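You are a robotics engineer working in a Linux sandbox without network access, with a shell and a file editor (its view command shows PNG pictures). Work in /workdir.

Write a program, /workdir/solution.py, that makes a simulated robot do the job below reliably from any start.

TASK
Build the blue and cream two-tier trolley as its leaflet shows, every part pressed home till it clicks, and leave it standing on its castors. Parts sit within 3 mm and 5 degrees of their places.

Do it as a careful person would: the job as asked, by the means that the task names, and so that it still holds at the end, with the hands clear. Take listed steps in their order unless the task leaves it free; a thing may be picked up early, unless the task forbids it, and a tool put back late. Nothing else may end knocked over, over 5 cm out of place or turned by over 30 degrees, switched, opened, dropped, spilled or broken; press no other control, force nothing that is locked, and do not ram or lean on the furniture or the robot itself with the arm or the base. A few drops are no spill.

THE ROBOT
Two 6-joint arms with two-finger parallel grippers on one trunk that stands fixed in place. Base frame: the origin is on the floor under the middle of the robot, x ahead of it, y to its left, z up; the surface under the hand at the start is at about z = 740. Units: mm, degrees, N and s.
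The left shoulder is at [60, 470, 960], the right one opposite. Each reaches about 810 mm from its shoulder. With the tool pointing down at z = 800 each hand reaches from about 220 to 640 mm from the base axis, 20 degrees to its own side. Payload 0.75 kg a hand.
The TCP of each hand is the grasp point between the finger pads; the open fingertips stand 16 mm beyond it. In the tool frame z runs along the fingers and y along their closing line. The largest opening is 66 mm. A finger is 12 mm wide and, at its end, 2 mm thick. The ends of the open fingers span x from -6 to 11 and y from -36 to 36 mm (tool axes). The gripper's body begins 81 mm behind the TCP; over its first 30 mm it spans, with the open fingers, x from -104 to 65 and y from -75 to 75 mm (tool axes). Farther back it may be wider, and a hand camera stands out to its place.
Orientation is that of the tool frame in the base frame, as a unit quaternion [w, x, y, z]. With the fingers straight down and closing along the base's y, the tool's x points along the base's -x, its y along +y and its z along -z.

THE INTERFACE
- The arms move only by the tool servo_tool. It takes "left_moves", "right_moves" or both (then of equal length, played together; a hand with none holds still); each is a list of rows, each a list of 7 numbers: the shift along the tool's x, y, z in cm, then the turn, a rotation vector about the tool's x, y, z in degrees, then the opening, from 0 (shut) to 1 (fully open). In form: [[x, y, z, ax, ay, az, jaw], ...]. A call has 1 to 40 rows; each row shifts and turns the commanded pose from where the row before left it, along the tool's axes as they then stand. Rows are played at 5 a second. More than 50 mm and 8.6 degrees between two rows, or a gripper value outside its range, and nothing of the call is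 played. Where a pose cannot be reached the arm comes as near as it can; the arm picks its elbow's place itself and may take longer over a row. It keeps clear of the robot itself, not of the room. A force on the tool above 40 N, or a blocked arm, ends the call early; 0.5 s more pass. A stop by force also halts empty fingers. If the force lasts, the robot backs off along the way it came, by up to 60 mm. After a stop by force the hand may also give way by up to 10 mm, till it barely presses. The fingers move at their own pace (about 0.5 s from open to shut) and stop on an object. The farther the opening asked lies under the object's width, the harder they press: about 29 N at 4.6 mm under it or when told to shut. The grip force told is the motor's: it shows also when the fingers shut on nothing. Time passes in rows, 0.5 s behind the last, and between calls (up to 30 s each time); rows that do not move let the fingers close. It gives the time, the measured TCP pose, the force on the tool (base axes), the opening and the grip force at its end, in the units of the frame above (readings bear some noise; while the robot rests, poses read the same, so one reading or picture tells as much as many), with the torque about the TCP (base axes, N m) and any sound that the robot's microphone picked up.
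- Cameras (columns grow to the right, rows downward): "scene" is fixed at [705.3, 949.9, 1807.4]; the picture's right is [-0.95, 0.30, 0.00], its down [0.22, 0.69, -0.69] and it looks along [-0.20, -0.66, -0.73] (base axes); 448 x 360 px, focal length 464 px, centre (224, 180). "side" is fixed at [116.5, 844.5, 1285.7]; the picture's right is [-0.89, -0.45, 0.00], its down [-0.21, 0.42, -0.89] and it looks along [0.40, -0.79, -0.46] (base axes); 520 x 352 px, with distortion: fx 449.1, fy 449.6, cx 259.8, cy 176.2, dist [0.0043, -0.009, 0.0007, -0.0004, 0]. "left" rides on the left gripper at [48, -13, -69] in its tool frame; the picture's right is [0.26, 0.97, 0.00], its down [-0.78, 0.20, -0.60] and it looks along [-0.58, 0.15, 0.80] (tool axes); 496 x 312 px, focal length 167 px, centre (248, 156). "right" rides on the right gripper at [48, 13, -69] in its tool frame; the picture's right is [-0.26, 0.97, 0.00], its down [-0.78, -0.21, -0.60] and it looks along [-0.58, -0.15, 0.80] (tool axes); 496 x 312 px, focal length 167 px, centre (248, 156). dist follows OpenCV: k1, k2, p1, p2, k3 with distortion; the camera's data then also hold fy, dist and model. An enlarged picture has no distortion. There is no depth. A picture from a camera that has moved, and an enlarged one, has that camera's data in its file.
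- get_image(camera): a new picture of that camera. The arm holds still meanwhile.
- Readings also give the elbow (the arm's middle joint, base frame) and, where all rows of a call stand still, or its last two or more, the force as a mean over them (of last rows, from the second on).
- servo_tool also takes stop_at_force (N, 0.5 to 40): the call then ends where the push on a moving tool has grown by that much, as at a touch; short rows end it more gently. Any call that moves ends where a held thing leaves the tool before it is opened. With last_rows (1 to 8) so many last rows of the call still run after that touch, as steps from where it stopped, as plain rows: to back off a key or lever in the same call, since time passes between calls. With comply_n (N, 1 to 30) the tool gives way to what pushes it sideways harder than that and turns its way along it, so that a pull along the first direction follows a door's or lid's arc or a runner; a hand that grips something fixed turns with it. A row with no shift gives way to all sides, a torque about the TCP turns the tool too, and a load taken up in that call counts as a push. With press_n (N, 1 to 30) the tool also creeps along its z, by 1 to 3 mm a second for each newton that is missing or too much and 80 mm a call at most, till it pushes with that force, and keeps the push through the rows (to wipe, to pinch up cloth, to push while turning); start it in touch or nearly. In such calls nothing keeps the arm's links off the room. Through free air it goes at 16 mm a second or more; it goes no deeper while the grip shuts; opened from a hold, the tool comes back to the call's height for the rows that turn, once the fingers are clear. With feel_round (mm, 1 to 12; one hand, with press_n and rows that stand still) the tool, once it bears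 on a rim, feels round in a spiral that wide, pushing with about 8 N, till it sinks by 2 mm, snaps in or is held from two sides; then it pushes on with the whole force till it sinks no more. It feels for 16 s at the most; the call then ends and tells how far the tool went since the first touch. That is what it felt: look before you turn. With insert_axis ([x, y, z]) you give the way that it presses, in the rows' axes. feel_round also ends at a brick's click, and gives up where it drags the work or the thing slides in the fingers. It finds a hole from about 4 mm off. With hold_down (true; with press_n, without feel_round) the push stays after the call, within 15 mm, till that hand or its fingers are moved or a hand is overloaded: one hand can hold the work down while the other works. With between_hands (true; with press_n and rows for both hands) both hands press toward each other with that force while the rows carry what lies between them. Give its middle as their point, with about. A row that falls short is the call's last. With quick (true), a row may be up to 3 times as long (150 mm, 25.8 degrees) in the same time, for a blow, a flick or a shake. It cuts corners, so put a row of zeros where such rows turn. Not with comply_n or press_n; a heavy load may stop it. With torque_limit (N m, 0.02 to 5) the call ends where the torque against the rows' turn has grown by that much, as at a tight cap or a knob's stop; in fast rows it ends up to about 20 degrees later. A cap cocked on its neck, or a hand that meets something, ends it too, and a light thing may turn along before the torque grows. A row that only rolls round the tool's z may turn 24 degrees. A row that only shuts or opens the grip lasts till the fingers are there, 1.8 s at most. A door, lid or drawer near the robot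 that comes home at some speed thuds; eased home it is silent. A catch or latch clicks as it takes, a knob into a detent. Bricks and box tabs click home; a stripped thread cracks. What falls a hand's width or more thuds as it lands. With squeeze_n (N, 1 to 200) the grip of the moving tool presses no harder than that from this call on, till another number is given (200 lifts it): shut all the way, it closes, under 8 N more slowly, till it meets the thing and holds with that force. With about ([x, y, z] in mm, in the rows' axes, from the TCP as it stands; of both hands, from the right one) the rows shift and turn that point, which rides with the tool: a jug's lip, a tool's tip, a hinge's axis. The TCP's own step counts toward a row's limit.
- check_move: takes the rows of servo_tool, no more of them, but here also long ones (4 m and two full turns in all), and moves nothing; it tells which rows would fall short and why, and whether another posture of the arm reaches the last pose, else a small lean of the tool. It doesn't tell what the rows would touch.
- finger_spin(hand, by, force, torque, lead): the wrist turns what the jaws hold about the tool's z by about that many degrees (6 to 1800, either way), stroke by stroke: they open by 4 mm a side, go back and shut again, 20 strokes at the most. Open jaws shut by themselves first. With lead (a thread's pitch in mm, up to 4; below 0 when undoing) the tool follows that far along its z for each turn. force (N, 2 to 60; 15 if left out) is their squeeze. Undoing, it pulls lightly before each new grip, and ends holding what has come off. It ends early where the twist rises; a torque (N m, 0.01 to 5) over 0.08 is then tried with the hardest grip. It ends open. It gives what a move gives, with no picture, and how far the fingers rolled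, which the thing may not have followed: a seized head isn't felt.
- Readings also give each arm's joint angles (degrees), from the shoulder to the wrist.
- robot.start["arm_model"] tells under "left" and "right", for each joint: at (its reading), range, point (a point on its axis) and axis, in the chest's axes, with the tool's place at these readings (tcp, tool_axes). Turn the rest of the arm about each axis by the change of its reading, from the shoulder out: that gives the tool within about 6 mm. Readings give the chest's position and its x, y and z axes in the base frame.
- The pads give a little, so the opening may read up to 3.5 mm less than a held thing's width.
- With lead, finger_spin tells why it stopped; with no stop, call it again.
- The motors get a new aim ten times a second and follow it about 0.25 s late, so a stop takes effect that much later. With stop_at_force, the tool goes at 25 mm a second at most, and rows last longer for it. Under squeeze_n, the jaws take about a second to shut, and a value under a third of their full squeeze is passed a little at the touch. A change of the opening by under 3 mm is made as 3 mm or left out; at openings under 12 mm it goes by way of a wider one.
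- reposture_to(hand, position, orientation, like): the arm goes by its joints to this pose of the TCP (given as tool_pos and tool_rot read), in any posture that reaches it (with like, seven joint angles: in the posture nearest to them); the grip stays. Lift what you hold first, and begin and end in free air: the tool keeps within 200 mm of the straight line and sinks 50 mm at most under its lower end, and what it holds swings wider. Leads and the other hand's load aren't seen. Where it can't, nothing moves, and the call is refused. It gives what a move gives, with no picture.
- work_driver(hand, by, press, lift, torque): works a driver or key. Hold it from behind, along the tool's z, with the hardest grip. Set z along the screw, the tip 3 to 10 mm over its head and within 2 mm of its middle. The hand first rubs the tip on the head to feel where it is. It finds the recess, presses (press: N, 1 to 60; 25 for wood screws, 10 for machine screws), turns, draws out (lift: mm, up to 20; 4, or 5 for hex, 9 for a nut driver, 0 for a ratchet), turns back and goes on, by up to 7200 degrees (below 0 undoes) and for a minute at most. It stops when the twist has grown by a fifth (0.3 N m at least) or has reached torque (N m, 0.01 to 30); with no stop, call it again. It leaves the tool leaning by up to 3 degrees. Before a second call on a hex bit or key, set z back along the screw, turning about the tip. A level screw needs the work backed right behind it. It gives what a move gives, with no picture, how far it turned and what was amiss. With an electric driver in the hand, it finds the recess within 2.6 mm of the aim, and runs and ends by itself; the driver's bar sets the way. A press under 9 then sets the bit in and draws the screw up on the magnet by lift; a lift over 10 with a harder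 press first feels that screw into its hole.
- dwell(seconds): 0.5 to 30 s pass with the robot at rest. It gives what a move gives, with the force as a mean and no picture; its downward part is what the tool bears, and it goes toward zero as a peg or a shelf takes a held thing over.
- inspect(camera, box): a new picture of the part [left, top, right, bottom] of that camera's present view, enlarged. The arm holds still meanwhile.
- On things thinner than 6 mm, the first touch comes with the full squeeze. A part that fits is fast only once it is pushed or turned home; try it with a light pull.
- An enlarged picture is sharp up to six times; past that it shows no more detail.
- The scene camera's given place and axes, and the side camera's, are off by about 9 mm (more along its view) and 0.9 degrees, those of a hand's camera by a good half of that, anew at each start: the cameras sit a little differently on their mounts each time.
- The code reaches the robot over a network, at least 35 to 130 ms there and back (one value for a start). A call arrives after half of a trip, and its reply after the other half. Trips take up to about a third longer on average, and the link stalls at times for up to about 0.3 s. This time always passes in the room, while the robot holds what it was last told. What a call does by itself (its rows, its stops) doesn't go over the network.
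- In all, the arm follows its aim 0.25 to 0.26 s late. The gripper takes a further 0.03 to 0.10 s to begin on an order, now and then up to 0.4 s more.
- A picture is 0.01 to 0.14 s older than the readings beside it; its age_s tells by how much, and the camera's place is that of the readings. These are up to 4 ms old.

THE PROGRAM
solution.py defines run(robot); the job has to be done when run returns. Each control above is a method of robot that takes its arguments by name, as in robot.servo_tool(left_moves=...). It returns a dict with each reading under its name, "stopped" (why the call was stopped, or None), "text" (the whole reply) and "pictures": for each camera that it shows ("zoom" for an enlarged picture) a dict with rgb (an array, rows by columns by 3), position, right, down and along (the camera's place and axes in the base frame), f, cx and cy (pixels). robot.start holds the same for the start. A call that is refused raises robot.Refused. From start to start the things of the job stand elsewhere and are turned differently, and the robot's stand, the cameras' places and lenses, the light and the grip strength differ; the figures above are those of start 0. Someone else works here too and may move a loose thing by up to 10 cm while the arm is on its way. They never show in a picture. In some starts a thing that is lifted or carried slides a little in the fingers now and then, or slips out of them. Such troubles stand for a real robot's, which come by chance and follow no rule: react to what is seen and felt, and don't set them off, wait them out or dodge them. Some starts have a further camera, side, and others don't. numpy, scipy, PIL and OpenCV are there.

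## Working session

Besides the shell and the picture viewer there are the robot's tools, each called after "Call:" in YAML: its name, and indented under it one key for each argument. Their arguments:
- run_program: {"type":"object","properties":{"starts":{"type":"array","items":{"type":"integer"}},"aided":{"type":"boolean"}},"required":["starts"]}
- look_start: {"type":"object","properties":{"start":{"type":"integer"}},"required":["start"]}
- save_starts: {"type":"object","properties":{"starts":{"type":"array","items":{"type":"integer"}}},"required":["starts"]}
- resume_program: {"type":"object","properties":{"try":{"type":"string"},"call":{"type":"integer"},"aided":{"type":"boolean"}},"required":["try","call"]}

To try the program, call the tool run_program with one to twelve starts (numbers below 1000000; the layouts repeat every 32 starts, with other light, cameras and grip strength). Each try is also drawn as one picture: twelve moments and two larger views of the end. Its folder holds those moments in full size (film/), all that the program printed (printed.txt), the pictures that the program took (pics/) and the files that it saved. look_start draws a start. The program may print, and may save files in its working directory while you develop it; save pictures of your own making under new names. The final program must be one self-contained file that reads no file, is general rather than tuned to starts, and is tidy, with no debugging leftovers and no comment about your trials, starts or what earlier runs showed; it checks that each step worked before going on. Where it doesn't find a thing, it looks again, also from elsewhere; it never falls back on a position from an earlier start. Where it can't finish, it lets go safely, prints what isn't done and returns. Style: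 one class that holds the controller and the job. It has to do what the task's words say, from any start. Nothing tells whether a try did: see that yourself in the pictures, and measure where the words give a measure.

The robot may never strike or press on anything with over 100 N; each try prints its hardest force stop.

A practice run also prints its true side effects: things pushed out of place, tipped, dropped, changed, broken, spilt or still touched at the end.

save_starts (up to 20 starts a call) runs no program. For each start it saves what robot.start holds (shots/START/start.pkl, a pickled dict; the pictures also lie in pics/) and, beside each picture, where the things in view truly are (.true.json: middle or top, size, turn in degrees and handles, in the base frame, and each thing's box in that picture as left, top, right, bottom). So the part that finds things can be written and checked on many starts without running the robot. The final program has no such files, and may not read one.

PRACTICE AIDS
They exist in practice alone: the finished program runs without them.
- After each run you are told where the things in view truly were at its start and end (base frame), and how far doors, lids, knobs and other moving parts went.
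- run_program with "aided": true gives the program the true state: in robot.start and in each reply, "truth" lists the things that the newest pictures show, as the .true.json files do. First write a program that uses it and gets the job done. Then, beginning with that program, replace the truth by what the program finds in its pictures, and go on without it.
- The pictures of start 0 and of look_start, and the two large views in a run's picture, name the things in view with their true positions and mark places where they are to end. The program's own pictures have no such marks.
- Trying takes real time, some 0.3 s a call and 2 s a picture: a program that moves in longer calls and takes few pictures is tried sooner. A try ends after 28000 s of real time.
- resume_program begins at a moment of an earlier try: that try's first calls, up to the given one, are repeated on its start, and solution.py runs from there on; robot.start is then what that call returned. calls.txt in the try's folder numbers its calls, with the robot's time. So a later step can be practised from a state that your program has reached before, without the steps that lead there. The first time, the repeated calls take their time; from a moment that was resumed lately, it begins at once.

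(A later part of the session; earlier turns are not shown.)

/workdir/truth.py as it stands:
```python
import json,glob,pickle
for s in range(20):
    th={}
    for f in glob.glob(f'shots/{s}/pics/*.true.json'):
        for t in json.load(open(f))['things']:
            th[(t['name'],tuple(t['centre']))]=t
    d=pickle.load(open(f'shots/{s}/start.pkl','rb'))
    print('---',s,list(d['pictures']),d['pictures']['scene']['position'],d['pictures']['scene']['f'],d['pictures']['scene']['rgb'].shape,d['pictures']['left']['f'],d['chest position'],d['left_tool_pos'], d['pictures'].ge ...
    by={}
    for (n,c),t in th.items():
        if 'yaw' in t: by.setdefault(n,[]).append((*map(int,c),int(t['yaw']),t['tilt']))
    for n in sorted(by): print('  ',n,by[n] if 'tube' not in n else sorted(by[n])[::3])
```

```bash
cd /workdir; cat src/30_parts.py src/50_control.py
```

```text
def level(T, height):
    """The pose of a tray that lies flat at that height, either way up."""
    return frame(about(2, heading(T[:3, 0])) @ about(0, 180 * (T[2, 2] < 0)), [*T[:2, 3], height])


# ---------------------------------------------------------------- the small parts
# A part's frame lies at the end that goes into a socket, z along the part. A castor's wheel
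# trails toward x and turns about y. Shapes are lists of convex pieces.

def lathe(*profile, arc=(0, 345), n=24):
    circle = about(2, np.linspace(*arc, n))[:, :2, 0]
    return np.vstack([flat(radius * circle, z) for radius, z in profile])


AXLE = np.array([8.5, 0, 36.3])
WHEEL = frame(np.c_[X, Z, -Y], AXLE)
TUBE_LENGTH, TUBE_PITCH, TUBE_REST_HEIGHT = 180.0, 45.0, 22.0
SHAPES = {
    "castor": [lathe((5.4, 0), (6.2, 1.2), (6.2, 15)), lathe((7.85, 15), (7.85, 18)), lathe((6.9, 18), (6.9, 32)),
               place(WHEEL, lathe((13, -11.9), (13.8, -11), (13.8, 11), (13, 11.9))),
               place(WHEEL, lathe((16.1, -10.5), (16.1, 10.5), arc=(-177, -10), n=12))],
    "cap": [lathe((5.4, 0), (6.2, 1.2), (6.2, 9)), lathe((9.1, 9), (9.1, 17.5), (7, 22))],
    "tube": [lathe((6.2, 0), (6.2, TUBE_LENGTH))]}
MIDDLE = {"castor": np.array([5, 0, 28.0]), "cap": np.array([0, 0, 14.0]), "tube": Z * TUBE_LENGTH / 2}
RESTS = {  # the ways in which a part comes to lie
    "castor": [about(1, pitch) for pitch in (59, -91, 0, 15, 35)] + [about(0, 90), about(0, -90)],
    "cap": [about(1, 90), np.eye(3), about(1, 180)]}
BLOCKS = {"cap strip": (50, (200, 44, 14)), "castor block": (60, (236, 56, 22))}  # hole pitch, size
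TRAY_BLUE = np.array([0.70, 1, 1.22])
FINGER = ((18, -4, 11, 4), (-30, -20, 21, 24), (-50, -26, 33, 31), (-75, -32, 33, 38))  # z, x range, thickness
CALIBRATION_VIEWS = (  # yaw, tilt and roll of the left tool, and the camera's distance
    (0, 0, 0, 230), (10, 25, -30, 260), (-30, 30, 40, 210), (-45, 45, 0, 300), (-50, 80, 25, 260),
    (-85, 70, -50, 250), (-80, 25, 20, 200), (-140, 10, 0, 240), (-100, -15, 0, 170), (-60, 0, 60, 280),
    (-40, 15, -70, 170), (-10, 50, 60, 220))


def part_box(kind, T):
    points = np.vstack(SHAPES[kind])
    return box(T @ shift((points.min(0) + points.max(0)) / 2), np.ptp(points, axis=0) - 2)


def corners(solid, margin=0):
    return place(solid.T, grid((1, -1), (1, -1), (1, -1)).T * (solid.half + margin))


def paint(image, pixels, value=1):
    """Fills the convex hull of the pixels."""
    hull = cv2.convexHull(np.round((np.clip(pixels, -4000, 4000) - 0.5) * 8).astype(np.int32))
    cv2.fillConvexPoly(image, hull, value, shift=3)


def hues(rgb, blur=0.8):
    """Red over green and green over blue, as logarithms, and the brightness."""
    light = np.log(cv2.GaussianBlur(rgb.astype(np.float32), (0, 0), blur) + 4)
    return light[..., 0] - light[..., 1], light[..., 1] - light[..., 2], np.exp(light[..., 1])


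def blueness(rgb):
    """From -1 on wood, paper and cream plastic to 1 on blue plastic."""
    red, green, _ = hues(rgb)
    return np.clip(-(red + green + 0.12) / 0.12, -1, 1)


def partness(rgb):
    """Like blueness, but it takes in the castors' dark grey hubs and cuts edges in their middle."""
    r, g, b = cv2.split(cv2.GaussianBlur(rgb.astype(np.float32), (0, 0), 0.9))
    share = np.interp(r, [60, 110], [0.82, 1.05]).astype(np.float32)
    return np.clip((b - share * r - 2) / (0.1 * r + 4), -1, 1)


def creamness(rgb):
    """From -1 on wood and blue plastic to 1 on cream plastic."""
    red, green, _ = hues(rgb)
    return np.clip(np.minimum((0.115 - red) / 0.06, (green - 0.07) / 0.06), -1, 1)


def bar(length, width, yaw, reach, at=(0, 0)):
    """A square picture, reach pixels from middle to edge, of a turned rectangle."""
    u, v = np.meshgrid(*[np.arange(-reach, reach + 1)] * 2)
    p = np.stack([u, v], -1) @ about(2, yaw)[:2, :2] - at
    return np.clip(np.array([length, width]) / 2 + 0.5 - np.abs(p), 0, 1).prod(-1).astype(np.float32)


def best_turns(image, kernel, yaws):
    """The best response of a turned kernel at each pixel, and the yaw that gives it."""
    responses = np.array([cv2.filter2D(image, -1, kernel(yaw), borderType=cv2.BORDER_CONSTANT) for yaw in yaws])
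    return responses.max(0), np.asarray(yaws)[responses.argmax(0)]


def edge_points(evidence, covered):
    """Points, finer than a pixel, where the evidence changes its sign."""
    contours, _ = cv2.findContours((evidence > 0).astype(np.uint8), cv2.RETR_LIST, cv2.CHAIN_APPROX_NONE)
    u, v = np.vstack([c[::3, 0] for c in contours if len(c) > 60] + [np.zeros((0, 2), int)]).T
    blocked = cv2.dilate(np.pad(covered[1:-1, 1:-1], 1, constant_values=True).astype(np.uint8), np.ones((7, 7)))
    u, v = u[blocked[v, u] == 0], v[blocked[v, u] == 0]
    slope = np.c_[cv2.Sobel(evidence, -1, 1, 0)[v, u], cv2.Sobel(evidence, -1, 0, 1)[v, u]] / 8
    steep = norm(slope)[:, None] + 1e-6
    return np.c_[u, v] + 0.5 - slope / steep * np.clip(evidence[v, u, None] / steep, 0, 1)


def outline_distance(view, T, shape, pixels):
    """How far the pixels lie outside the outline of a shape, in mm at the shape."""
    distances = []
    for piece in shape:
        hull = cv2.convexHull(project(view, place(T, piece)).astype(np.float32))[:, 0].astype(float)
        edges = np.roll(hull, -1, 0) - hull
        long = norm(edges) > 0.05
        normals = unit(edges[long]) @ [[0, -1], [1, 0]]
        distances.append((pixels @ normals.T - (hull[long] * normals).sum(1)).max(1))
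    return np.min(distances, 0) * place(inv(view.T), place(T, shape[-1].mean(0)))[2] / view.f


def fit_outline(views, T, kind, prior, reach=(3, 2, 1.2, 0.8)):
    """Moves a part, from T, until its outline lies on the edges in the views.

    The prior weighs turns about and shifts along the part's own axes.
    """
    def pose(x):
        return T @ shift(MIDDLE[kind]) @ twist(x) @ shift(-MIDDLE[kind])

    x = np.zeros(6)
    for limit in reach:
        near = [v.edges[np.abs(outline_distance(v, pose(x), SHAPES[kind], v.edges)) < 1.5 * limit] for v in views]
        x = fit(lambda x: np.concatenate([outline_distance(v, pose(x), SHAPES[kind], p) for v, p in zip(views, near)]),
                x, prior, [limit, limit], step=0.05)
    return pose(x)


def agreement(views, T, kind):
    """The mean evidence inside the outline of a part, over the views."""
    total, area = 0.0, 1.0
    for view in views:
        inside = np.zeros(view.evidence.shape, np.uint8)
        for piece in SHAPES[kind]:
            paint(inside, project(view, place(T, piece)))
        total += view.evidence[(inside > 0) & ~view.covered].sum()
        area += ((inside > 0) & ~view.covered).sum()
    return total / area


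def match_part(views, kind, point, floor):
    """The resting pose near a point whose outline covers most evidence, and how much that is in mm²."""
    plane, reach, play = shift([*point[:2], floor + 12]), 48, 24
    maps = []
    for view in views:
        evidence = Record(**{**vars(view), "rgb": np.where(view.covered, 0, view.evidence).astype(np.float32)})
        image, seen = rectify(evidence, plane, (reach + play, reach + play), 1)
        maps.append(image * seen)
    best = (-np.inf, None)
    for rest, yaw in product(RESTS[kind], range(0, 360, 10)):
        if kind == "cap" and abs(rest[2, 2]) > 0.9 and yaw:
            continue
        T = frame(about(2, yaw) @ rest) @ shift(-MIDDLE[kind])
        T = shift([*point[:2], floor - place(T, np.vstack(SHAPES[kind]))[:, 2].min()]) @ T
        score = 0
        for view, image in zip(views, maps):
            shadow, eye = np.zeros((2 * reach, 2 * reach), np.float32), view.T[:3, 3] - plane[:3, 3]
            for piece in SHAPES[kind]:
                rays = place(T, piece) - view.T[:3, 3]
                paint(shadow, (eye - rays * eye[2] / rays[:, 2:])[:, :2] + reach + 0.5)
            score = score + cv2.matchTemplate(image, shadow, cv2.TM_CCORR) / len(views)
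        _, top, _, at = cv2.minMaxLoc(score)
        if top > best[0]:
            best = (top, shift([at[0] - play, at[1] - play, 0]) @ T)
    return best


class TrolleyBuilder:
    """The controller of both arms and the job."""

    def __init__(self, robot):
        self.robot, self.reading = robot, robot.start
        self.arms = {hand: Record(
            shoulder=np.add(robot.start["arm_model"][hand]["point"][1], robot.start["chest position"]),
            offsets=np.zeros(6), base=np.eye(4), eye=camera_mount(hand), command=None, trail=np.zeros(6),
            bias=np.zeros(6), opening=OPENING, load=np.zeros((0, 4)), gain=np.ones(3, np.float32)) for hand in HANDS}
        for arm in self.arms.values():
            arm.base = shift(arm.shoulder)
        self.focal = robot.start["pictures"]["left"]["f"]
        self.solids, self.trays = {}, {}
        self.snaps = 0
        self.random = np.random.default_rng(0)

    # ------------------------------------------------------------ readings and kinematics

    def call(self, control, **arguments):
        self.reading = getattr(self.robot, control)(**arguments)
        for line in self.reading["text"].splitlines():
            if line.startswith("heard"):
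                self.snaps += line.count("snap") + line.count("click")
        return not self.reading["stopped"]

    def joints(self, hand):
        """The joint readings, sharpened by the finer reading of the tool's place."""
        q = np.delete(self.reading[hand + "_joint angles"], 2) * JOINT_SIGN[hand]
        miss = self.reading[hand + "_tool_pos"] - self.arms[hand].shoulder - chain(q)[2][:3, 3]
        return q + np.linalg.pinv(jacobian(q, np.zeros(3)), 1e-2) @ miss

    def forward(self, hand, q):
        arm = self.arms[hand]
        return arm.base @ chain(q + arm.offsets)[2]

    def pose(self, hand):
        return self.forward(hand, self.joints(hand))

    def width(self, hand):
        return self.reading[hand + "_grip_width"]

    def inverse(self, hand, T, near=None):
        """Joint angles for tool poses, with the wrist nearest to a posture; nan where there are none."""
        arm = self.arms[hand]
        near = self.joints(hand) if near is None else near
        both = np.array([unchain(inv(arm.base) @ T, flip) - arm.offsets for flip in (1, -1)])
        both[~allowed(both)] = np.nan
        way = np.nan_to_num(np.abs(both - near).sum(-1), nan=np.inf)
        return np.where((way[0] <= way[1])[..., None], both[0], both[1])

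    # ------------------------------------------------------------ room

    def body(self, hand, q, opening=None, load=None):
        """Centres and radii of the spheres that cover the forearm, the hand and its load."""
        arm = self.arms[hand]
        spheres = np.r_[hand_spheres(hand, self.width(hand) if opening is None else opening),
                        arm.load if load is None else load]
        elbow, wrist, T = chain(q + arm.offsets)
        along = np.linspace(0, 1, 7)[:, None]
        forearm = place(arm.base, wrist[..., None, :] * (1 - along) + elbow[..., None, :] * along)
        return (np.concatenate([place(arm.base @ T, spheres[:, :3]), forearm], -2),
                np.r_[spheres[:, 3], np.full(7, 45)])

    def room(self, hand, q, opening=None, load=None, ignore=()):
        """The gap that each posture leaves to the table, the things on it and the other arm."""
        gap = np.full(len(q), -np.inf)
        valid = ~np.isnan(q).any(-1)
        if not valid.any():
            return gap
        centres, radii = self.body(hand, q[valid], opening, load)
        least = np.full(centres.shape[:2], 100.0) if "table" in ignore else centres[..., 2] - TABLE
        low, high = centres.min(0), centres.max(0)
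        for name, solid in self.solids.items():
            close = box_distance(solid, (low + high) / 2) - norm(high - low) / 2 - radii < 30
            if name not in ignore and close.any():
                least[:, close] = np.minimum(least[:, close], box_distance(solid, centres[:, close]))
        if "arm" not in ignore:
            others, sizes = self.body(OTHER[hand], self.joints(OTHER[hand]))
            apart, index = cKDTree(others).query(centres[:, ::3], distance_upper_bound=150)
            least[:, ::3] = np.minimum(least[:, ::3], apart - np.r_[sizes, 0][index] - 25)
        gap[valid] = np.minimum((least - radii).min(-1), 30)
        return gap

    def way_room(self, hand, a, b, margin):
        """Whether the straight way between two postures is free; its ends may be tighter."""
        steps = int(np.abs((b - a) * [3, 3, 2, 1, 1, 0.7]).max() / 4) + 3
        gap = self.room(hand, np.linspace(a, b, steps))
        ramp = np.arange(steps) * 2.0
        return (gap >= np.minimum(margin, np.minimum(gap[0] + ramp, gap[-1] + ramp[::-1]) - 2)).all()

    def route(self, hand, goal, margin=12):
        """Postures that lead to the goal through free air."""
        start = self.joints(hand)
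        if self.way_room(hand, start, goal, margin):
            return [goal]
        ends = []
        for q in (start, goal):
            T = self.forward(hand, q)
            moves = [shift(Z * up) @ T @ shift(-Z * back) for up, back in product((0, 50, 120, 220), (0, 60, 140))]
            options = np.r_[self.inverse(hand, np.array(moves[1:]), q), [self.home(hand)],
                            q + self.random.normal(size=(20, 6)) * [15, 15, 15, 20, 25, 20] - [0, 20, 0, 0, 0, 0]]
            options = options[allowed(options) & (np.abs(options[:, 4]) > 10) & (self.room(hand, options) > margin)]
            ends.append([q] + [via for via in options if self.way_room(hand, q, via, margin)])
        pairs = sorted(product(*ends), key=lambda p: norm(np.diff([start, *p, goal], axis=0)).sum())
        for a, b in pairs[1:200]:
            if self.way_room(hand, a, b, margin):
                return [q for q in (a, b) if q is not start and q is not goal] + [goal]
        raise RuntimeError(f"no free way for the {hand} arm")

    # ------------------------------------------------------------ motion

    @staticmethod
    def home(hand):
        return np.array([-15.0 * SIDE[hand], -25, 105, 0, 85, 0])

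    def swing(self, hand, q):
        """Goes straight through joint space, and so learns again what the arm is commanded to."""
        arm = self.arms[hand]
        trail = FRICTION * np.tanh((q - self.joints(hand)) / 0.5)
        command = q - SAG * weight_torque(q) + trail
        T = chain(command)[2]
        done = self.call("reposture_to", hand=hand, position=(T[:3, 3] + arm.shoulder).tolist(),
                         orientation=np.roll(Rotation.from_matrix(T[:3, :3]).as_quat(), 1).tolist(),
                         like=np.insert(command * JOINT_SIGN[hand], 2, 0).tolist())
        arm.command, arm.trail, arm.bias = command if done else None, trail, np.zeros(6)
        return done

    def travel(self, hand, goal):
        """Takes the hand through free air to a posture. False if something stopped it."""
        pending, refusals = self.route(hand, goal), 0
        while pending:
            try:
                if not self.swing(hand, pending[0]):
                    return False
                pending.pop(0)
            except self.robot.Refused:
                refusals += 1
                if refusals > 6:
                    raise RuntimeError(f"the {hand} arm refuses its way")
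                start = self.joints(hand)
                share = min((0.5, 0.35, 0.65), key=lambda s: abs(start[4] + s * (pending[0] - start)[4]) < 12)
                pending.insert(0, start + share * (pending[0] - start))
        return True

    def park(self, hand):
        if np.abs(self.joints(hand) - self.home(hand)).max() > 5:
            self.travel(hand, self.home(hand))

    def rows_for(self, hand, poses, force, point):
        """Servo rows that take the true tool through the poses, allowing for sag, friction and load."""
        arm = self.arms[hand]
        q, last, rows = self.joints(hand), chain(arm.command)[2], []
        command, trail = arm.command, arm.trail
        for T in poses:
            goal = min((unchain(inv(arm.base) @ T, flip) - arm.offsets for flip in (1, -1)),
                       key=lambda option: np.abs(option - q).sum())
            if np.isnan(goal).any():
                raise RuntimeError(f"a pose is out of the {hand} arm's reach")
            trail = np.clip(trail + 12 * FRICTION * (goal - q), -FRICTION, FRICTION)
            q = goal
            command = (q - SAG * weight_torque(q) + trail + arm.bias
                       + GIVE * np.degrees(force @ jacobian(q, point)) / 1000)
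            aim = chain(command)[2]
            rows.append(inv(last) @ aim)
            last = aim
        return np.array(rows), command, trail

    def follow(self, paths, forces=None, point=(0, 0, 0), **options):
        """Plays equally long lists of poses for one or both hands. False if the call was stopped."""
        for hand in paths:
            if self.arms[hand].command is None:
                self.swing(hand, self.joints(hand))
        plans = {hand: self.rows_for(hand, poses, (forces or {}).get(hand, np.zeros(3)), point)
                 for hand, poses in paths.items()}
        steps = np.array([plan[0] for plan in plans.values()])
        turns = norm(rotvec(steps[..., :3, :3].reshape(-1, 3, 3))).reshape(steps.shape[:2])
        parts = np.maximum(turns / 5, norm(steps[..., :3, 3]) / 25).max(0).astype(int) + 1
        rows = {}
        for hand, moves in zip(paths, steps):
            pieces = [np.r_[[np.eye(4)], between(np.eye(4), move, n)] for move, n in zip(moves, parts)]
            moves = np.concatenate([inv(p[:-1]) @ p[1:] for p in pieces] + [[np.eye(4)] * 2])
            rows[hand] = np.c_[moves[:, :3, 3] / 10, rotvec(moves[:, :3, :3]),
                               np.full(len(moves), self.arms[hand].opening / OPENING)].tolist()
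        for first in range(0, parts.sum() + 2, 40):
            if not self.call("servo_tool", **{h + "_moves": rows[h][first:first + 40] for h in paths}, **options):
                for hand in paths:
                    self.arms[hand].command = None
                return False
        for hand, (_, command, trail) in plans.items():
            self.arms[hand].command, self.arms[hand].trail = command, trail
        return True

    def glide(self, goals, step=10, **options):
        """Moves one or both hands along straight lines, by about step mm a row."""
        ways = [inv(self.pose(hand)) @ T for hand, T in goals.items()]
        n = int(max(max(norm(T[:3, 3]) / step, norm(rotvec(T[:3, :3])) / 4) for T in ways)) + 1
        return self.follow({hand: between(self.pose(hand), T, n) for hand, T in goals.items()}, **options)

    def settle(self, goals, point=(0, 0, 0), tolerance=0.4, step=6, rounds=4):
        """Glides to the goals in free air and corrects what is left over."""
        for _ in range(rounds + 1):
            if not self.glide(goals, step):
                return False
            if max(norm(place(self.pose(h), point) - place(T, point)) for h, T in goals.items()) < tolerance:
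                break
            for hand, T in goals.items():
                miss = np.nan_to_num(self.inverse(hand, T) - self.joints(hand))
                self.arms[hand].bias = self.arms[hand].bias + 0.8 * np.clip(miss, -1.5, 1.5)
        return True

    def grip(self, hands, opening, **options):
        """Opens or shuts the fingers of a hand, or of several, to an opening in mm."""
        hands = [hands] if hands in HANDS else hands
        for hand in hands:
            self.arms[hand].opening = opening
        self.call("servo_tool", **{h + "_moves": [[0] * 6 + [opening / OPENING]] * 2 for h in hands}, **options)

    # ------------------------------------------------------------ looking

    def picture(self, hand, target=None, size=None):
        """A picture from a hand; with a target, enlarged to take in size mm around it."""
        self.call("dwell", seconds=0.5)
        q = self.joints(hand)
        T = self.forward(hand, q) @ self.arms[hand].eye
        if target is None:
            reply = self.robot.get_image(camera=hand)
        else:
            p = place(inv(T), target)
            half = IMAGE_SIZE / 2 * np.clip(size * self.focal / p[2] / IMAGE_SIZE[1], 1 / 6, 1)
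            middle = np.clip(IMAGE_SIZE / 2 + self.focal * p[:2] / p[2], half, IMAGE_SIZE - half)
            reply = self.robot.inspect(camera=hand, box=[int(v) for v in (*middle - half, *middle + half)])
        shot = reply["pictures"][hand if target is None else "zoom"]
        return Record(rgb=shot["rgb"] * self.arms[hand].gain, f=shot["f"], centre=np.array([shot["cx"], shot["cy"]]),
                      T=T, q=q, hand=hand, opening=self.width(hand))

    def covered(self, view, names=()):
        """The pixels that show the hand's own fingers or one of the named solids."""
        mask = np.zeros(view.rgb.shape[:2], np.uint8)
        tool = view.T @ inv(self.arms[view.hand].eye)
        for side, sections in product((1, -1), zip(FINGER, FINGER[1:])):
            paint(mask, project(view, place(tool, [[x, side * (view.opening / 2 + y), z] for z, *span, thick in sections
                                                   for x, y in product(span, (-1, thick))])))
        for name in set(names) & set(self.solids):
            ends = corners(self.solids[name], 1)
            points = (ends[:, None, None] + (ends[:, None] - ends[:, None, None]) * np.linspace(0, 1, 12)[:, None])
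            points = points.reshape(-1, 3)
            points = points[place(inv(view.T), points)[:, 2] > 40]
            if len(points):
                paint(mask, project(view, points))
        return mask > 0

    def hidden(self, eyes, target, ignore=()):
        """Whether a solid stands between each eye and the target."""
        way = unit(eyes - target)[:, None] * np.arange(10, 150, 5)[:, None] + target
        blocked = np.zeros(len(eyes), bool)
        for name, solid in self.solids.items():
            if name not in ignore:
                blocked |= (box_distance(solid, way) < 4).any(1)
        return blocked

    def viewpoint(self, hand, target, distance, direction=Z, ignore=(), avoid=()):
        """A free posture whose camera sees the target from about that direction and distance."""
        arm = self.arms[hand]
        bearing = heading(target - arm.shoulder)
        yaw, tilt, roll, far = grid(range(-90, 91, 30), (-30, -15, 0, 15, 30, 45, 60), (-60, -30, 0, 30, 60),
                                    (1, 1.3, 1.7))
        R = pointing(bearing + yaw, tilt, roll)
        sight = R @ unit([-0.25, 0.08 * SIDE[hand], 0.97])
        eyes = target - sight * (distance * far)[:, None]
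        q = self.inverse(hand, frame(R, eyes - R @ arm.eye[:3, 3]))
        cost = (np.degrees(np.arccos(np.clip(-sight @ unit(direction), -1, 1))) + 50 * (far - 1)
                + 0.04 * np.abs(q - self.joints(hand)).sum(1) + 0.08 * np.abs(q[:, 3]) + 200 * (np.abs(q[:, 4]) < 15))
        for view in avoid:
            cost += 90 * np.clip(1 - norm(unit(view.T[:3, 3] - target) + sight) / 0.65, 0, 1)
        order = np.argsort(cost)[:np.isfinite(cost).sum()]
        for some in np.array_split(order, len(order) // 40 + 1):
            good = some[(self.room(hand, q[some]) > 20) & ~self.hidden(eyes[some], target, ignore)]
            if len(good):
                return q[good[0]]
        return None

    def look(self, hand, target, distance, size=None, **wishes):
        """Goes to a viewpoint and takes a picture there; None if there is none."""
        q = self.viewpoint(hand, np.asarray(target, float), distance, **wishes)
        if q is None:
            return None
        self.travel(hand, q)
        return self.picture(hand, target if size else None, size)
```

```bash
cd /workdir; cat src/60_survey.py src/90_run.py devb.py solution.py
```

```text
    # ------------------------------------------------------------ calibration

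    def sight_blue_tray(self):
        """The rough pose of the blue tray, which lies upside down."""
        plane = frame(about(2, 90) @ about(0, 180), [0, 0, TABLE + TRAY[2]])
        for y, hand in product((0, 150, -150), HANDS):
            view = self.look(hand, [450, y, TABLE], 380, direction=[-0.5, 0.3 * SIDE[hand], 1])
            found = None
            if view:
                _, _, stats, middles = cv2.connectedComponentsWithStats((blueness(view.rgb) > 0).astype(np.uint8))
                for blob in 1 + np.argsort(-stats[1:, 4])[:2]:
                    found = found or find_pattern(view, plane @ shift([*onto(view, plane, middles[[blob]])[0], 0]))
            self.park(hand)
            if found and len(found.points) > 50:
                return level(found.T, TABLE + TRAY[2])
        raise RuntimeError("the blue tray is not to be seen")

    def pattern_views(self, hand, tray):
        """Sightings of the tray's pattern from many postures."""
        arm, s, sightings = self.arms[hand], SIDE[hand], []
        for yaw, tilt, roll, distance in CALIBRATION_VIEWS:
            R = pointing(s * yaw, tilt, s * roll)
            eye = tray[:3, 3] + [-30, 50 * s, 0] - distance * R @ unit([-0.15, 0, 1])
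            T = frame(R, eye - R @ arm.eye[:3, 3])
            T[2, 3] = max(T[2, 3], TABLE + 130)
            q = self.inverse(hand, shift(unit(arm.shoulder - T[:3, 3]) * np.arange(0, 200, 10)[:, None]) @ T)
            q = q[(q[:, 2] > 38) & (np.abs(q[:, 4]) > 12) & (self.room(hand, q) > 25)]
            if len(q) and self.travel(hand, q[0]):
                found = find_pattern(self.picture(hand), tray)
                if found and len(found.points) > 35 and found.lead > 1.5:
                    sightings.append(found)
        self.park(hand)
        return sightings

    def calibrate(self):
        """Fits joint offsets, shoulder places and camera mounts to views of the blue tray."""
        for _ in range(3):
            tray = self.sight_blue_tray()
            self.solids["blue"] = tray_box(tray)
            self.solids["leaflet"] = box(shift([tray[0, 3] + 200, 0, TABLE]), [200, 2000, 700])
            sightings = {hand: self.pattern_views(hand, tray) for hand in HANDS}
            if min(map(len, sightings.values())) < 7:
                continue

            def model(x, hand):
                x = x[3:21] if hand == "left" else x[21:]
                return x[:6], shift(self.arms[hand].shoulder) @ twist(x[6:12]), camera_mount(hand) @ twist(x[12:])

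            def moved(x):
                return tray @ shift([*x[:2], 0]) @ turn(2, x[2])

            def misses(x):
                result = []
                for hand in HANDS:
                    offsets, base, eye = model(x, hand)
                    by_arm = base @ chain(np.array([f.view.q for f in sightings[hand]]) + offsets)[2]
                    by_sight = moved(x) @ np.array([inv(f.T) @ f.view.T for f in sightings[hand]]) @ inv(eye)
                    miss = inv(by_sight) @ by_arm
                    result.append(np.c_[miss[:, :3, 3], 4 * rotvec(miss[:, :3, :3])])
                return np.concatenate(result)

            prior = np.repeat([0.08, 0.08, 1.0, 0.04, 0.6, 0.08], 3)
            x = fit(lambda x: misses(x).ravel(), np.zeros(39), np.r_[0, 0, 0, prior, prior],
                    (200, 50, 10, 4, 2, 1.5, 1.5))
            if (np.abs(misses(x)).max(1) < 1.5).mean() > 0.8:
                for hand, arm in self.arms.items():
                    arm.offsets, arm.base, arm.eye = model(x, hand)
                    self.balance(hand, sightings[hand])
                self.note("cal", [len(s) for s in sightings.values()], np.sqrt((misses(x) ** 2).mean(0)), np.abs(misses(x)).max(), moved(x)[:3, 3])
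                self.set_tray("blue", moved(x))
                return [found.view for hand in HANDS for found in sightings[hand]]
        raise RuntimeError("the arms could not be calibrated")

    def balance(self, hand, sightings):
        """Takes a camera's colour cast from the blue tray, and brings the sightings' views up to date."""
        arm, colours = self.arms[hand], []
        for found in sightings:
            beside = place(found.T, flat(found.points + PITCH / 2)[np.abs(found.points).max(1) < 60])
            u, v = np.clip(project(found.view, beside).astype(int), 0, IMAGE_SIZE - 1).T
            colours.append(found.view.rgb[v, u])
        colour = np.median(np.vstack(colours), 0)
        arm.gain = (TRAY_BLUE * colour[1] / colour).astype(np.float32)
        for view in (found.view for found in sightings):
            view.rgb, view.T = view.rgb * arm.gain, self.forward(hand, view.q) @ arm.eye

    def set_tray(self, name, T):
        self.trays[name] = T
        self.solids[name] = tray_box(T)

    def note(self, *what):
        pass

    # ------------------------------------------------------------ the table from above

    def layers(self, views, plane, extent, hide=()):
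        """The views laid on a plane at 2 mm a pixel; nan where one doesn't show the plane well."""
        u, v = np.meshgrid(*(np.arange(-e, e, 2.0) for e in extent))
        points, result = place(plane, np.stack([u, v, 0 * u], -1)), []
        for view in views:
            marked = Record(**{**vars(view), "rgb": np.dstack([view.rgb, self.covered(view, hide)]).astype(np.float32)})
            image, seen = rectify(marked, plane, extent, 0.5)
            sight = view.T[:3, 3] - points
            seen &= (image[..., 3] == 0) & (sight @ plane[:3, 2] > 0.55 * norm(sight))
            result.append(np.where(seen[..., None], image[..., :3], np.float32(np.nan)))
        return np.array(result), points

    def chart(self, views, height, hide=()):
        """The table from above, sharp at a height: the median of the views, and each pixel's place."""
        layers, points = self.layers(views, shift([500, 0, TABLE + height]), (300, 760), hide)
        count = np.isfinite(layers[..., 0]).sum(0)
        median = np.take_along_axis(np.sort(layers, 0), (np.maximum(count, 1) - 1)[None, ..., None] // 2, 0)[0]
        return Record(rgb=np.nan_to_num(median), points=points, count=count)

    def scan(self, again=0):
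        """Pictures of the whole table from above; each time again from other places."""
        views = []
        for hand in HANDS:
            self.open(hand)
            for x, y in ((340, 100), (340, 380), (560, 450), (600, 200)):
                target = np.array([x, y * SIDE[hand], TABLE]) + min(again, 1) * self.random.normal(size=3) * [40, 60, 0]
                views.append(self.look(hand, target, 300, ignore=self.solids))
            self.park(hand)
        return [view for view in views if view]

    def open(self, hand):
        if self.width(hand) < OPENING - 6:
            self.grip(hand, OPENING)

    def find_leaflet(self, views):
        """Puts the leaflet, which stands behind the blue tray, among the solids."""
        chart, tray = self.chart(views, 0, ["blue"]), self.trays["blue"][:3, 3]
        red, green, _ = hues(chart.rgb, 0.5)
        paper = ((np.abs(red) < 0.1) & (np.abs(green) < 0.16) & (chart.count > 0)).astype(np.uint8)
        paper = cv2.morphologyEx(paper, cv2.MORPH_OPEN, np.ones((9, 4))) > 0
        paper &= (chart.points[..., 0] > tray[0]) & (np.abs(chart.points[..., 1] - tray[1]) < 160)
        rows = np.flatnonzero(paper.any(1))
        if len(rows) < 40:
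            return
        x, y, _ = chart.points[rows, paper.argmax(1)[rows]].T
        a, b = fit(lambda p: x - np.median(x) - p[0] - p[1] * (y - tray[1]) / 100, [0, 0], [0, 0], (30, 10, 5, 3, 3))
        foot = frame(about(2, -np.degrees(np.arctan(b / 100))), [np.median(x) + a - 2, tray[1], TABLE])
        along = np.arange(-350, 350, 2.0)
        u, v = ((place(foot, np.c_[0 * along + 10, along, 0 * along]) - chart.points[0, 0])[:, :2] / 2).astype(int).T
        wood = np.convolve(red[np.clip(v, 0, len(red) - 1), np.clip(u, 0, red.shape[1] - 1)] > 0.13, np.ones(7), "same") > 6
        low, high = along[wood & (along < -100)].max(initial=-350), along[wood & (along > 100)].min(initial=350)
        foot = foot @ shift(Y * (low + high) / 2)

        def blur(lean):
            face = foot @ turn(1, lean - 90) @ shift(X * 90)
            light = self.layers(views, face, (70, 140))[0].sum(-1)
            light = light[np.isfinite(light).mean((1, 2)) > 0.1]
            light /= np.nanmedian(light, (1, 2), keepdims=True)
            return np.nanmean(np.abs(light[:, None] - light))

        lean = min(range(4, 36, 2), key=blur) - 2
        self.solids["leaflet"] = box(foot @ turn(1, lean) @ shift([100, 0, 150]), [200, high - low, 380])
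        self.note("leaflet", foot[:3, 3], heading(foot[:3, 0]), high - low, lean)

    def find_blocks(self, views):
        """Puts the wooden blocks among the solids; each shows a row of four holes."""
        for name, (pitch, size) in BLOCKS.items():
            chart = self.chart(views, size[2])
            red, _, light = hues(chart.rgb, 1.2)
            dark = 1 - light / cv2.morphologyEx(light, cv2.MORPH_CLOSE, np.ones((11, 11)))
            dark *= cv2.erode((red > 0.12).astype(np.uint8), np.ones((9, 9)))
            dark = np.minimum(dark, 0.3)

            def holes(yaw):
                spots = sum(bar(4, 4, yaw, 60, (k * pitch / 2, 0)) for k in (-1.5, -0.5, 0.5, 1.5))
                ground = bar(size[0] / 2 - 4, size[1] / 2 - 4, yaw, 60)
                return spots / spots.sum() - 2 * ground / ground.sum()

            score, yaw = best_turns(dark, holes, range(0, 180, 3))
            at = np.unravel_index(score.argmax(), score.shape)
            self.note(name, score[at], chart.points[at], yaw[at])
            if score[at] > 0.06:
                self.solids[name] = box(frame(about(2, yaw[at]), chart.points[at] - Z * size[2] / 2), size)

    def find_tubes(self, views, height):
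        """Poses of the tubes that lie at a height; z points away from the robot."""
        chart = self.chart(views, height, ["blue", "cream", "leaflet"])
        cream = (creamness(chart.rgb) + 1) / 2 * (chart.count > 0)

        def tube(yaw):
            core = bar(TUBE_LENGTH / 2, 5, yaw, 54)
            rim = bar(TUBE_LENGTH / 2 + 12, 15, yaw, 54) - bar(TUBE_LENGTH / 2 + 2, 8, yaw, 54)
            return core / core.sum() - 1.5 * rim / rim.sum()

        score, yaw = best_turns(cream.astype(np.float32), tube, range(-90, 90, 2))
        tubes = []
        while score.max() > 0.45:
            at = np.unravel_index(score.argmax(), score.shape)
            T = frame(about(2, yaw[at]) @ about(1, 90), chart.points[at]) @ shift(-MIDDLE["tube"])
            self.note("tube", score[at], chart.points[at], yaw[at])
            score[box_distance(part_box("tube", T @ shift(-Z * 60)), chart.points) < 8] = 0
            score[box_distance(part_box("tube", T @ shift(Z * 60)), chart.points) < 8] = 0
            tubes.append(T)
        return tubes

    def find_cream_tray(self, views):
        """Looks for the cream tray on the table. True if it was found."""
        chart = self.chart(views, 10, ["blue", "leaflet"])
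        cream = cv2.blur(creamness(chart.rgb) * (chart.count > 0), (70, 70))
        for _ in range(3):
            point = chart.points[np.unravel_index(cream.argmax(), cream.shape)]
            if self.locate_tray("cream", shift([*point[:2], TABLE]), self.nearer(point)):
                return True
            cream[norm(chart.points - point) < 150] = -1
        return False

    def find_blue_things(self, views):
        """Places of small blue things on the table, with a guess at their kind."""
        chart = self.chart(views, 10, ["blue", "cream", "leaflet"])
        blue = cv2.morphologyEx((blueness(chart.rgb) > 0).astype(np.uint8), cv2.MORPH_OPEN, np.ones((3, 3)))
        count, labels = cv2.connectedComponents(blue)
        things = []
        for blob in (labels == label for label in range(1, count)):
            area = 4 * blob.sum()
            if 60 < area < 5000:
                things.append(Record(point=chart.points[blob].mean(0), area=area, light=np.median(chart.rgb[blob][:, 1])))
                self.note("thing", things[-1].point, area, things[-1].light)
        return things

    def nearer(self, point):
        """The hand whose shoulder is nearer to a point."""
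        return min(HANDS, key=lambda hand: norm(point - self.arms[hand].shoulder))

    def locate_tray(self, name, guess, hand, views=2):
        """Measures a tray that lies level at about the guess. True if its pattern was seen."""
        floor = shift(Z * FLOOR * (guess[2, 2] > 0))
        poses, seen = [], []
        for _ in range(views + 2):
            view = self.look(hand, guess[:3, 3], 230, ignore=[name], avoid=seen)
            if view is None:
                break
            seen.append(view)
            found = find_pattern(view, guess @ floor)
            if found and len(found.points) > 35 and found.lead > 1:
                self.note("tray", name, len(found.points), found.T[:3, 3], found.T[:3, 2], heading(found.T[:3, 0]))
                guess = level(found.T, guess[2, 3])
                poses.append(guess)
            if len(poses) == views:
                break
        if poses:
            self.set_tray(name, between(poses[0], poses[-1], 2)[0])
        return bool(poses)

    # ------------------------------------------------------------ parts from close by

    def read(self, view, kind, hide=("blue",)):
        """Adds to a view what shows a part of that kind."""
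        view.evidence = creamness(view.rgb) if kind == "tube" else partness(view.rgb)
        view.covered = self.covered(view, hide)
        view.edges = edge_points(view.evidence, view.covered)
        return view

    def examine(self, hand, point):
        """The kind and pose of the castor or cap that lies near a point, or None."""
        views = []
        for _ in range(3):
            view = self.look(hand, point, 150, size=110, avoid=views)
            if view:
                views.append(self.read(view, "castor"))
        return views


def run(robot):
    TrolleyBuilder(robot).build()
import sys,pickle,time,traceback,os
from main import *
np.set_printoptions(precision=2,suppress=True,linewidth=190)
class Spy:
    def __init__(s,robot): s._r=robot; s.start=robot.start; s.Refused=robot.Refused; s.calls=[]; s.truth=None; s.n=0
    def __getattr__(s,n):
        def f(**k):
            s.n+=1
            try: r=getattr(s._r,n)(**k)
            except s.Refused as e: s.owner.note('REFUSED',n,e,np.array(k.get('like',0))); raise
            if r.get('pictures'): s.truth=r.get('truth')
            if r.get('stopped'): s.owner.note('STOPPED',n,r['stopped'])
            ex=[l for l in r['text'].split('\n') if n not in('get_image','inspect') and not l.startswith(('left','right','chest','t:','truth'))]
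            if ex: s.owner.note('TEXT',ex)
            return r
        return f
class Dev(TrolleyBuilder):
    def __init__(s,robot):
        spy=Spy(robot); spy.owner=s; s.views=[]; s.tag=''; s.out=open('notes.txt','w'); s.t0=time.time(); super().__init__(spy)
    def note(s,*a): print('[%d t%.0f v%d]'%(s.robot.n,s.reading['t'],len(s.views)),*[round(float(x),2) if isinstance(x,(float,np.floating)) else x for x in a],file=s.out,flush=True)
    def picture(s,*a,**k):
        V=super().picture(*a,**k); V.truth=s.robot.truth; V.tag=s.tag or sys._getframe(2 if sys._getframe(1).f_code.co_name=='look' else 1).f_code.co_name; V.n=s.robot.n; V.solids=dict(s.solids); s.views.append(V); return V
    def state(s): return {k:v for k,v in s.__dict__.items() if k not in('robot','reading','views','out','t0','tag')}
    def save(s):
        pickle.dump(dict(log=[Record(**{**{k:v for k,v in vars(V).items() if k not in('evidence','covered','edges')},'rgb':np.clip(V.rgb+.5,0,255).astype(np.uint8)}) for V in s.views],state=s.state(),start=s.robot.start),open('log.pkl','wb'))
        s.note('real %.0f s cpu %.0f s'%(time.time()-s.t0,time.process_time()))
    def mark(s,name):
        pickle.dump(s.state(),open('state_%s_%d.pkl'%(name,s.robot.n),'wb')); s.note('MARK',name)
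def go(robot,job,cls=Dev):
    s=cls(robot)
    try: job(s)
    except Exception: s.note(traceback.format_exc()); print(traceback.format_exc()[-600:])
    finally: s.save()
import sys; sys.path.insert(0,'/workdir')
from devb import *
def job(s):
    views=s.calibrate()+s.scan()
    s.find_leaflet(views); s.find_blocks(views); s.find_cream_tray(views); s.park('right'); s.find_tubes(views,22)
    things=s.find_blue_things(views)
    for h in HANDS:
        for i,t in enumerate(things):
            if s.nearer(t.point)==h:
                s.tag='p%d'%i
                for V in s.examine(h,t.point): V.point=t.point
        s.park(h)
def run(robot): go(robot,job)
```

View /workdir/start0/pics/000_scene.png

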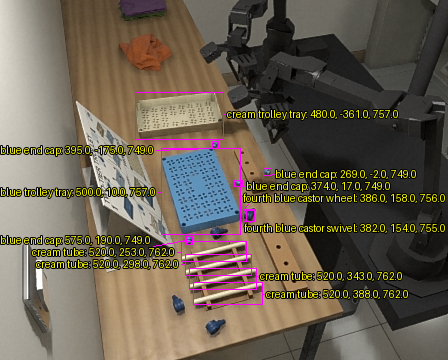

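```bash
cd /workdir; python3 truth.py | head -70; cat show.py; grep -n "def castor_truth" -A25 core3.py; ls runs runs/012_start5 runs/012_start5/film
```

```text
--- 0 ['scene', 'right', 'left', 'side'] [ 705.3  949.9 1807.4] 464.3 (360, 448, 3) 166.9 [-0.2, -0.1, 960.1] [330.6, 125.3, 1032.7] [ 116.5  844.5 1285.7]
   blue castor [(653, 357, 749, -80, 59), (557, 454, 749, -161, 59), (470, 187, 749, -168, 59), (366, 138, 749, -135, 59)]
   blue end cap [(575, 190, 749, 80, 90), (374, 17, 749, -43, 90), (395, -175, 749, 48, 90), (269, -2, 749, 119, 90)]
   blue trolley tray [(500, 10, 757, -90, 180)]
   cream trolley tray [(480, -361, 757, -6, 0)]
   cream tube [(520, 253, 762, -90, 90), (520, 388, 762, -90, 90)]
--- 1 ['scene', 'right', 'left', 'side'] [ -63.   985.5 1672.2] 494.5 (360, 448, 3) 166.9 [0.1, 0.1, 960.0] [361.8, 209.2, 1050.3] [ 275.   941.5 1124.9]
   blue castor [(392, 41, 748, 101, 91), (374, 124, 749, 84, 59), (413, 280, 749, -38, 59), (421, 445, 749, 81, 59)]
   blue end cap [(286, 284, 749, -118, 90), (383, 221, 749, 78, 90), (374, -39, 749, -48, 90), (592, 247, 749, 62, 90)]
   blue trolley tray [(500, 60, 757, -90, 180)]
   cream trolley tray [(454, -360, 757, -89, 0)]
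   cream tube [(607, 317, 762, -92, 90), (612, 452, 762, -92, 90)]
--- 2 ['scene', 'right', 'left', 'side'] [-314.4 -895.2 1755.5] 494.5 (360, 448, 3) 166.9 [0.2, 0.1, 959.9] [357.2, 216.9, 1037.8] [ 150.7  980.  1184.4]
   blue castor [(659, 472, 749, 128, 59), (419, 214, 749, 41, 59), (318, 160, 749, 44, 59), (392, 473, 749, 176, 59)]
   blue end cap [(375, 56, 749, -160, 90), (378, 169, 749, 113, 90), (364, 107, 749, -67, 90), (333, -199, 749, 106, 90)]
   blue trolley tray [(500, 10, 757, -90, 180)]
   cap strip [(320, -30, 747, -90, 0)]
   cream trolley tray [(564, -389, 757, 14, 0)]
   cream tube [(554, 276, 762, -95, 90), (564, 411, 762, -95, 90)]
--- 3 ['scene', 'right', 'left', 'side'] [  83.   935.3 1250.3] 464.3 (360, 448, 3) 166.9 [-0.0, 0.0, 960.1] [376.4, 244.7, 1002.8] [  259.4 -1021.4  1183.8]
   blue castor [(330, 157, 749, 35, 59), (295, 193, 752, -2, 90), (287, 371, 749, 89, 59), (415, 481, 749, 25, 59)]
   blue end cap [(383, 127, 749, -136, 90), (275, -146, 749, -50, 90), (528, -169, 749, 97, 90), (377, -55, 749, -151, 90)]
   blue trolley tray [(500, 60, 757, -90, 180)]
   cream trolley tray [(515, -365, 757, 76, 0)]
   cream tube [(573, 341, 762, -101, 90), (600, 473, 762, -101, 90)]
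--- 4 ['scene', 'right', 'left', 'side'] [  35.9 1143.  1645.4] 494.5 (360, 448, 3) 166.9 [-0.1, -0.1, 959.9] [321.6, 148.0, 1017.4] [ 251.1 1025.  1078.5]
   blue castor [(390, 528, 749, 162, 59), (522, 520, 749, -163, 59), (374, 175, 749, -168, 59), (667, 135, 749, 180, 59)]
   blue end cap [(656, 239, 749, -97, 90), (469, -156, 749, -70, 90), (390, -142, 749, -101, 90), (422, 7, 749, -105, 90)]
   blue trolley tray [(550, 60, 757, -90, 180)]
   cap strip [(370, 20, 747, -90, 0)]
   cream trolley tray [(503, -370, 757, -112, 0)]
   cream tube [(565, 437, 762, -82, 90), (583, 303, 762, -82, 90)]
--- 5 ['scene', 'right', 'left', 'side'] [  56.4 -884.6 1240.7] 475.1 (360, 448, 3) 166.9 [-0.2, 0.0, 959.8] [327.4, 135.0, 999.8] [  48.3  807.1 1240.8]
   blue castor [(468, 376, 749, 6, 59), (619, 106, 750, 3, 17), (535, 433, 749, -127, 59), (386, 61, 749, -163, 1)]
   blue end cap [(278, -295, 749, -137, 90), (300, 60, 749, -95, 90), (595, -219, 749, -17, 90), (360, 108, 749, 81, 90)]
   blue trolley tray [(500, -40, 757, -90, 180)]
   cream trolley tray [(403, -370, 757, -92, 0)]
   cream tube [(512, 322, 762, -87, 90), (520, 187, 762, -87, 90)]
--- 6 ['scene', 'right', 'left', 'side'] [ 107.3  377.  1662. ] 427.4 (360, 448, 3) 166.9 [-0.1, 0.1, 960.0] [376.7, 180.5, 994.2] [ 167.3  766.7 1144.2]
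   blue castor [(433, 271, 749, 172, 59), (286, 65, 749, -44, 59), (600, 85, 750, 75, 13), (357, 45, 752, 169, 90)]
   blue end cap [(378, -78, 749, -105, 90), (379, -192, 749, -20, 90), (424, 149, 749, -13, 90), (415, -276, 749, 36, 90)]
   blue trolley tray [(500, -90, 757, -90, 180)]
   castor block [(345, 220, 751, -90, 0)]
   cream trolley tray [(488, -425, 757, -170, 0)]
   cream tube [(574, 320, 762, -86, 90), (584, 185, 762, -86, 90)]
--- 7 ['scene', 'right', 'left', 'side'] [ 185.2 -800.  1417.9] 454.4 (360, 448, 3) 166.9 [0.1, -0.1, 959.9] [302.6, 184.4, 1093.2] [ -44.8  810.1 1297.1]
   blue castor [(389, 64, 752, -25, 90), (296, 246, 748, 111, 91), (281, 326, 749, -95, 59), (419, 375, 749, 28, 59)]
   blue end cap [(277, -267, 749, 34, 90), (380, -37, 749, -10, 90), (308, -176, 749, 167, 90), (304, 162, 749, 53, 90)]
   blue trolley tray [(500, 10, 757, -90, 180)]
   cap strip [(320, -30, 747, -90, 0)]
   cream trolley tray [(488, -308, 757, -4, 0)]
   cream tube [(593, 418, 762, -82, 90), (612, 284, 762, -82, 90)]
--- 8 ['scene', 'right', 'left', 'side'] [ 711.7   85.1 1863.6] 419.9 (360, 448, 3) 166.9 [0.2, -0.2, 959.9] [413.0, 252.3, 1021.4] [ -64.5  829.7 1281.9]
   blue castor [(397, 380, 750, -6, 15), (510, 255, 749, -99, 59), (436, 257, 749, 38, 59), (634, 518, 749, 20, 59)]
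   blue end cap [(383, 215, 749, 94, 90), (398, -121, 749, 159, 90), (378, 16, 749, 29, 90), (376, 157, 749, -129, 90)]
   blue trolley tray [(500, 60, 757, -90, 180)]
   cap strip [(320, 20, 747, -90, 0)]
   cream trolley tray [(447, -290, 757, 14, 0)]
   cream tube [(517, 324, 762, -90, 90), (518, 459, 762, -90, 90)]
--- 9 ['scene', 'right', 'left', 'side'] [ 398.3  551.5 1658.8] 324.1 (360, 448, 3) 166.9 [0.1, -0.2, 960.0] [341.4, 92.6, 1020.8] [-147.3 -898.3 1329. ]
   blue castor [(423, 152, 752, -27, 90), (635, 343, 749, 137, 59), (368, 21, 749, -15, 59), (421, 334, 749, -162, 59)]
   blue end cap [(367, -73, 749, -96, 90), (429, 94, 749, 103, 90), (564, -275, 749, -3, 90), (398, -264, 749, 1, 90)]
   blue trolley tray [(500, -90, 757, -90, 180)]
   cream trolley tray [(476, -508, 757, 101, 0)]
   cream tube [(619, 270, 762, -89, 90), (621, 135, 762, -89, 90)]
--- 10 ['scene', 'right', 'left', 'side'] [ -50.6  839.4 1946.3] 445.2 (360, 448, 3) 166.9 [-0.0, 0.0, 960.0] [266.4, 113.3, 1071.0] [ 124.4  982.4 1180.6]
   blue castor [(284, 517, 749, 55, 59), (482, 262, 749, -11, 59), (370, 173, 749, 35, 59), (418, 461, 749, 39, 59)]
   blue end cap [(380, 128, 749, -70, 90), (428, 330, 749, -125, 90), (427, -133, 749, -94, 90), (315, 214, 749, -81, 90)]
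   blue trolley tray [(500, 60, 757, -90, 180)]
   cap strip [(320, 20, 747, -90, 0)]
import sys,pickle,glob,numpy as np,cv2
def last(): return sorted(glob.glob('/workdir/runs/*'))[-1]
def sheet(ims,out='/workdir/tmp/a.png',cols=4,gamma=1,scale=1):
    h=max(i.shape[0] for i in ims); w=max(i.shape[1] for i in ims); n=-(-len(ims)//cols)
    M=np.zeros((n*h,cols*w,3),np.uint8)
    for k,i in enumerate(ims):
        i=(255*(i/255)**gamma).astype(np.uint8); i=i if i.ndim==3 else np.dstack([i]*3)
        M[k//cols*h:k//cols*h+i.shape[0],k%cols*w:k%cols*w+i.shape[1]]=i
    if scale!=1: M=cv2.resize(M,None,fx=scale,fy=scale,interpolation=cv2.INTER_AREA)
    cv2.imwrite(out,M[...,::-1])
if __name__=='__main__':
    L=pickle.load(open((last() if sys.argv[1]=='-' else sys.argv[1])+'/log.pkl','rb'))['log']
    sheet([V.rgb for V in L if V.tag in sys.argv[3:]],sys.argv[2],gamma=.7)
9:def castor_truth(L,near):
10-    c=min((t for t in L if t['name']=='blue castor'),key=lambda t:np.linalg.norm(np.array(t['centre'])-near)); p=np.array(c['centre'])
11-    sw=min((t for t in L if 'swivel' in t['name']),key=lambda t:np.linalg.norm(np.array(t['pivot'])-p)); wh=[t for t in L if t['name']==sw['name'].replace('swivel','wheel')][0]
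12-    z=unit(sw['axis']); d=np.array(wh['pivot'])-p; z=z*np.sign(z@d); x=unit(np.cross(wh['axis'],z)); x=x*np.sign(x@d)
13-    R=np.c_[x,np.cross(z,x),z]; return frame(R,(p-9*z+wh['pivot']-R@[8.5,0,36.3])/2)
14-class Core3(Core2):
15-    def __init__(s,robot): super().__init__(Spy(robot))
16-    def cached(s,c):
17-        import os
18-        key='/workdir/tmp/cal_%d_%d.pkl'%(s.r['left_tool_pos'][0]*10,s.robot.start['pictures']['scene']['position'][0]*10)
19-        if os.path.exists(key):
20-            s.cal=pickle.load(open(key,'rb')); s.tray=frame(UPSIDE,[c[0],c[1],774])
21-            for h in HANDS: s.go(h,s.park[h])
22-        else: s.calibrate(c); pickle.dump(s.cal,open(key,'wb'))
23-    def near(s,h,T):
24-        q0=s.joints(h); return min((s.ik(h,T),s.ik(h,T,True)),key=lambda q:np.abs(q-q0).sum())
25-    def rows(s,h,qc,n):
26-        A=chain(s.cmd[h])[2]; B=chain(qc)[2]; D=inv(A)@B; v=rvec(D[:3,:3]); Ts=[frame(rot(v*k/n),D[:3,3]*k/n) for k in range(n+1)]
27-        return [[*((inv(a)@b)[:3,3]/10),*rvec((inv(a)@b)[:3,:3]),s.jaw[h]] for a,b in zip(Ts,Ts[1:])]
28-    def line(s,h,T,step=10,still=2,**kw):
29-        q=s.near(h,T); q0=s.joints(h); qc=q-SAG*gravity(q)+FRIC*np.tanh((q-q0)/.15)
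30-        D=inv(s.pose(h))@T; n=int(np.clip(max(np.linalg.norm(D[:3,3])/step,np.linalg.norm(rvec(D[:3,:3]))/4)+1,1,36))
31-        s.r=s.robot.servo_tool(**{h+'_moves':s.rows(h,qc,n)+[[0]*6+[s.jaw[h]]]*still},**kw); s.cmd[h]=qc
32-        return s.err(h,T)
33-    def err(s,h,T): P=s.pose(h); return np.r_[P[:3,3]-T[:3,3],rvec(P[:3,:3]@T[:3,:3].T)]
34-    def say(s,h,*a): print(*a,'| p',s.pose(h)[:3,3],'F',np.array(s.r[h+'_ft_force']),'w',s.r[h+'_grip_width'],s.r['stopped'] or '',[l for l in s.r['text'].split('\n') if not l.startswith(('left','right','chest','t:','truth'))])
runs:
002_start0
003_start0
004_start0
004_start14
004_start8
005_start0
005_start1
005_start14
006_start0
007_start0
007_start3
008_start0
009_start0
010_start0
011_start0
011_start19
011_start4
011_start5
012_start1
012_start19
012_start4
012_start5
012_start6

runs/012_start5:
calls.txt
film
film.png
log.pkl
notes.txt
pics
printed.txt
solution.py

runs/012_start5/film:
00_0s.png
01_20s.png
02_38s.png
03_50s.png
04_66s.png
05_83s.png
06_101s.png
07_121s.png
08_151s.png
09_168s.png
10_199s.png
11_229s.pngException ignored on flushing sys.stdout:
BrokenPipeError: [Errno 32] Broken pipe
```

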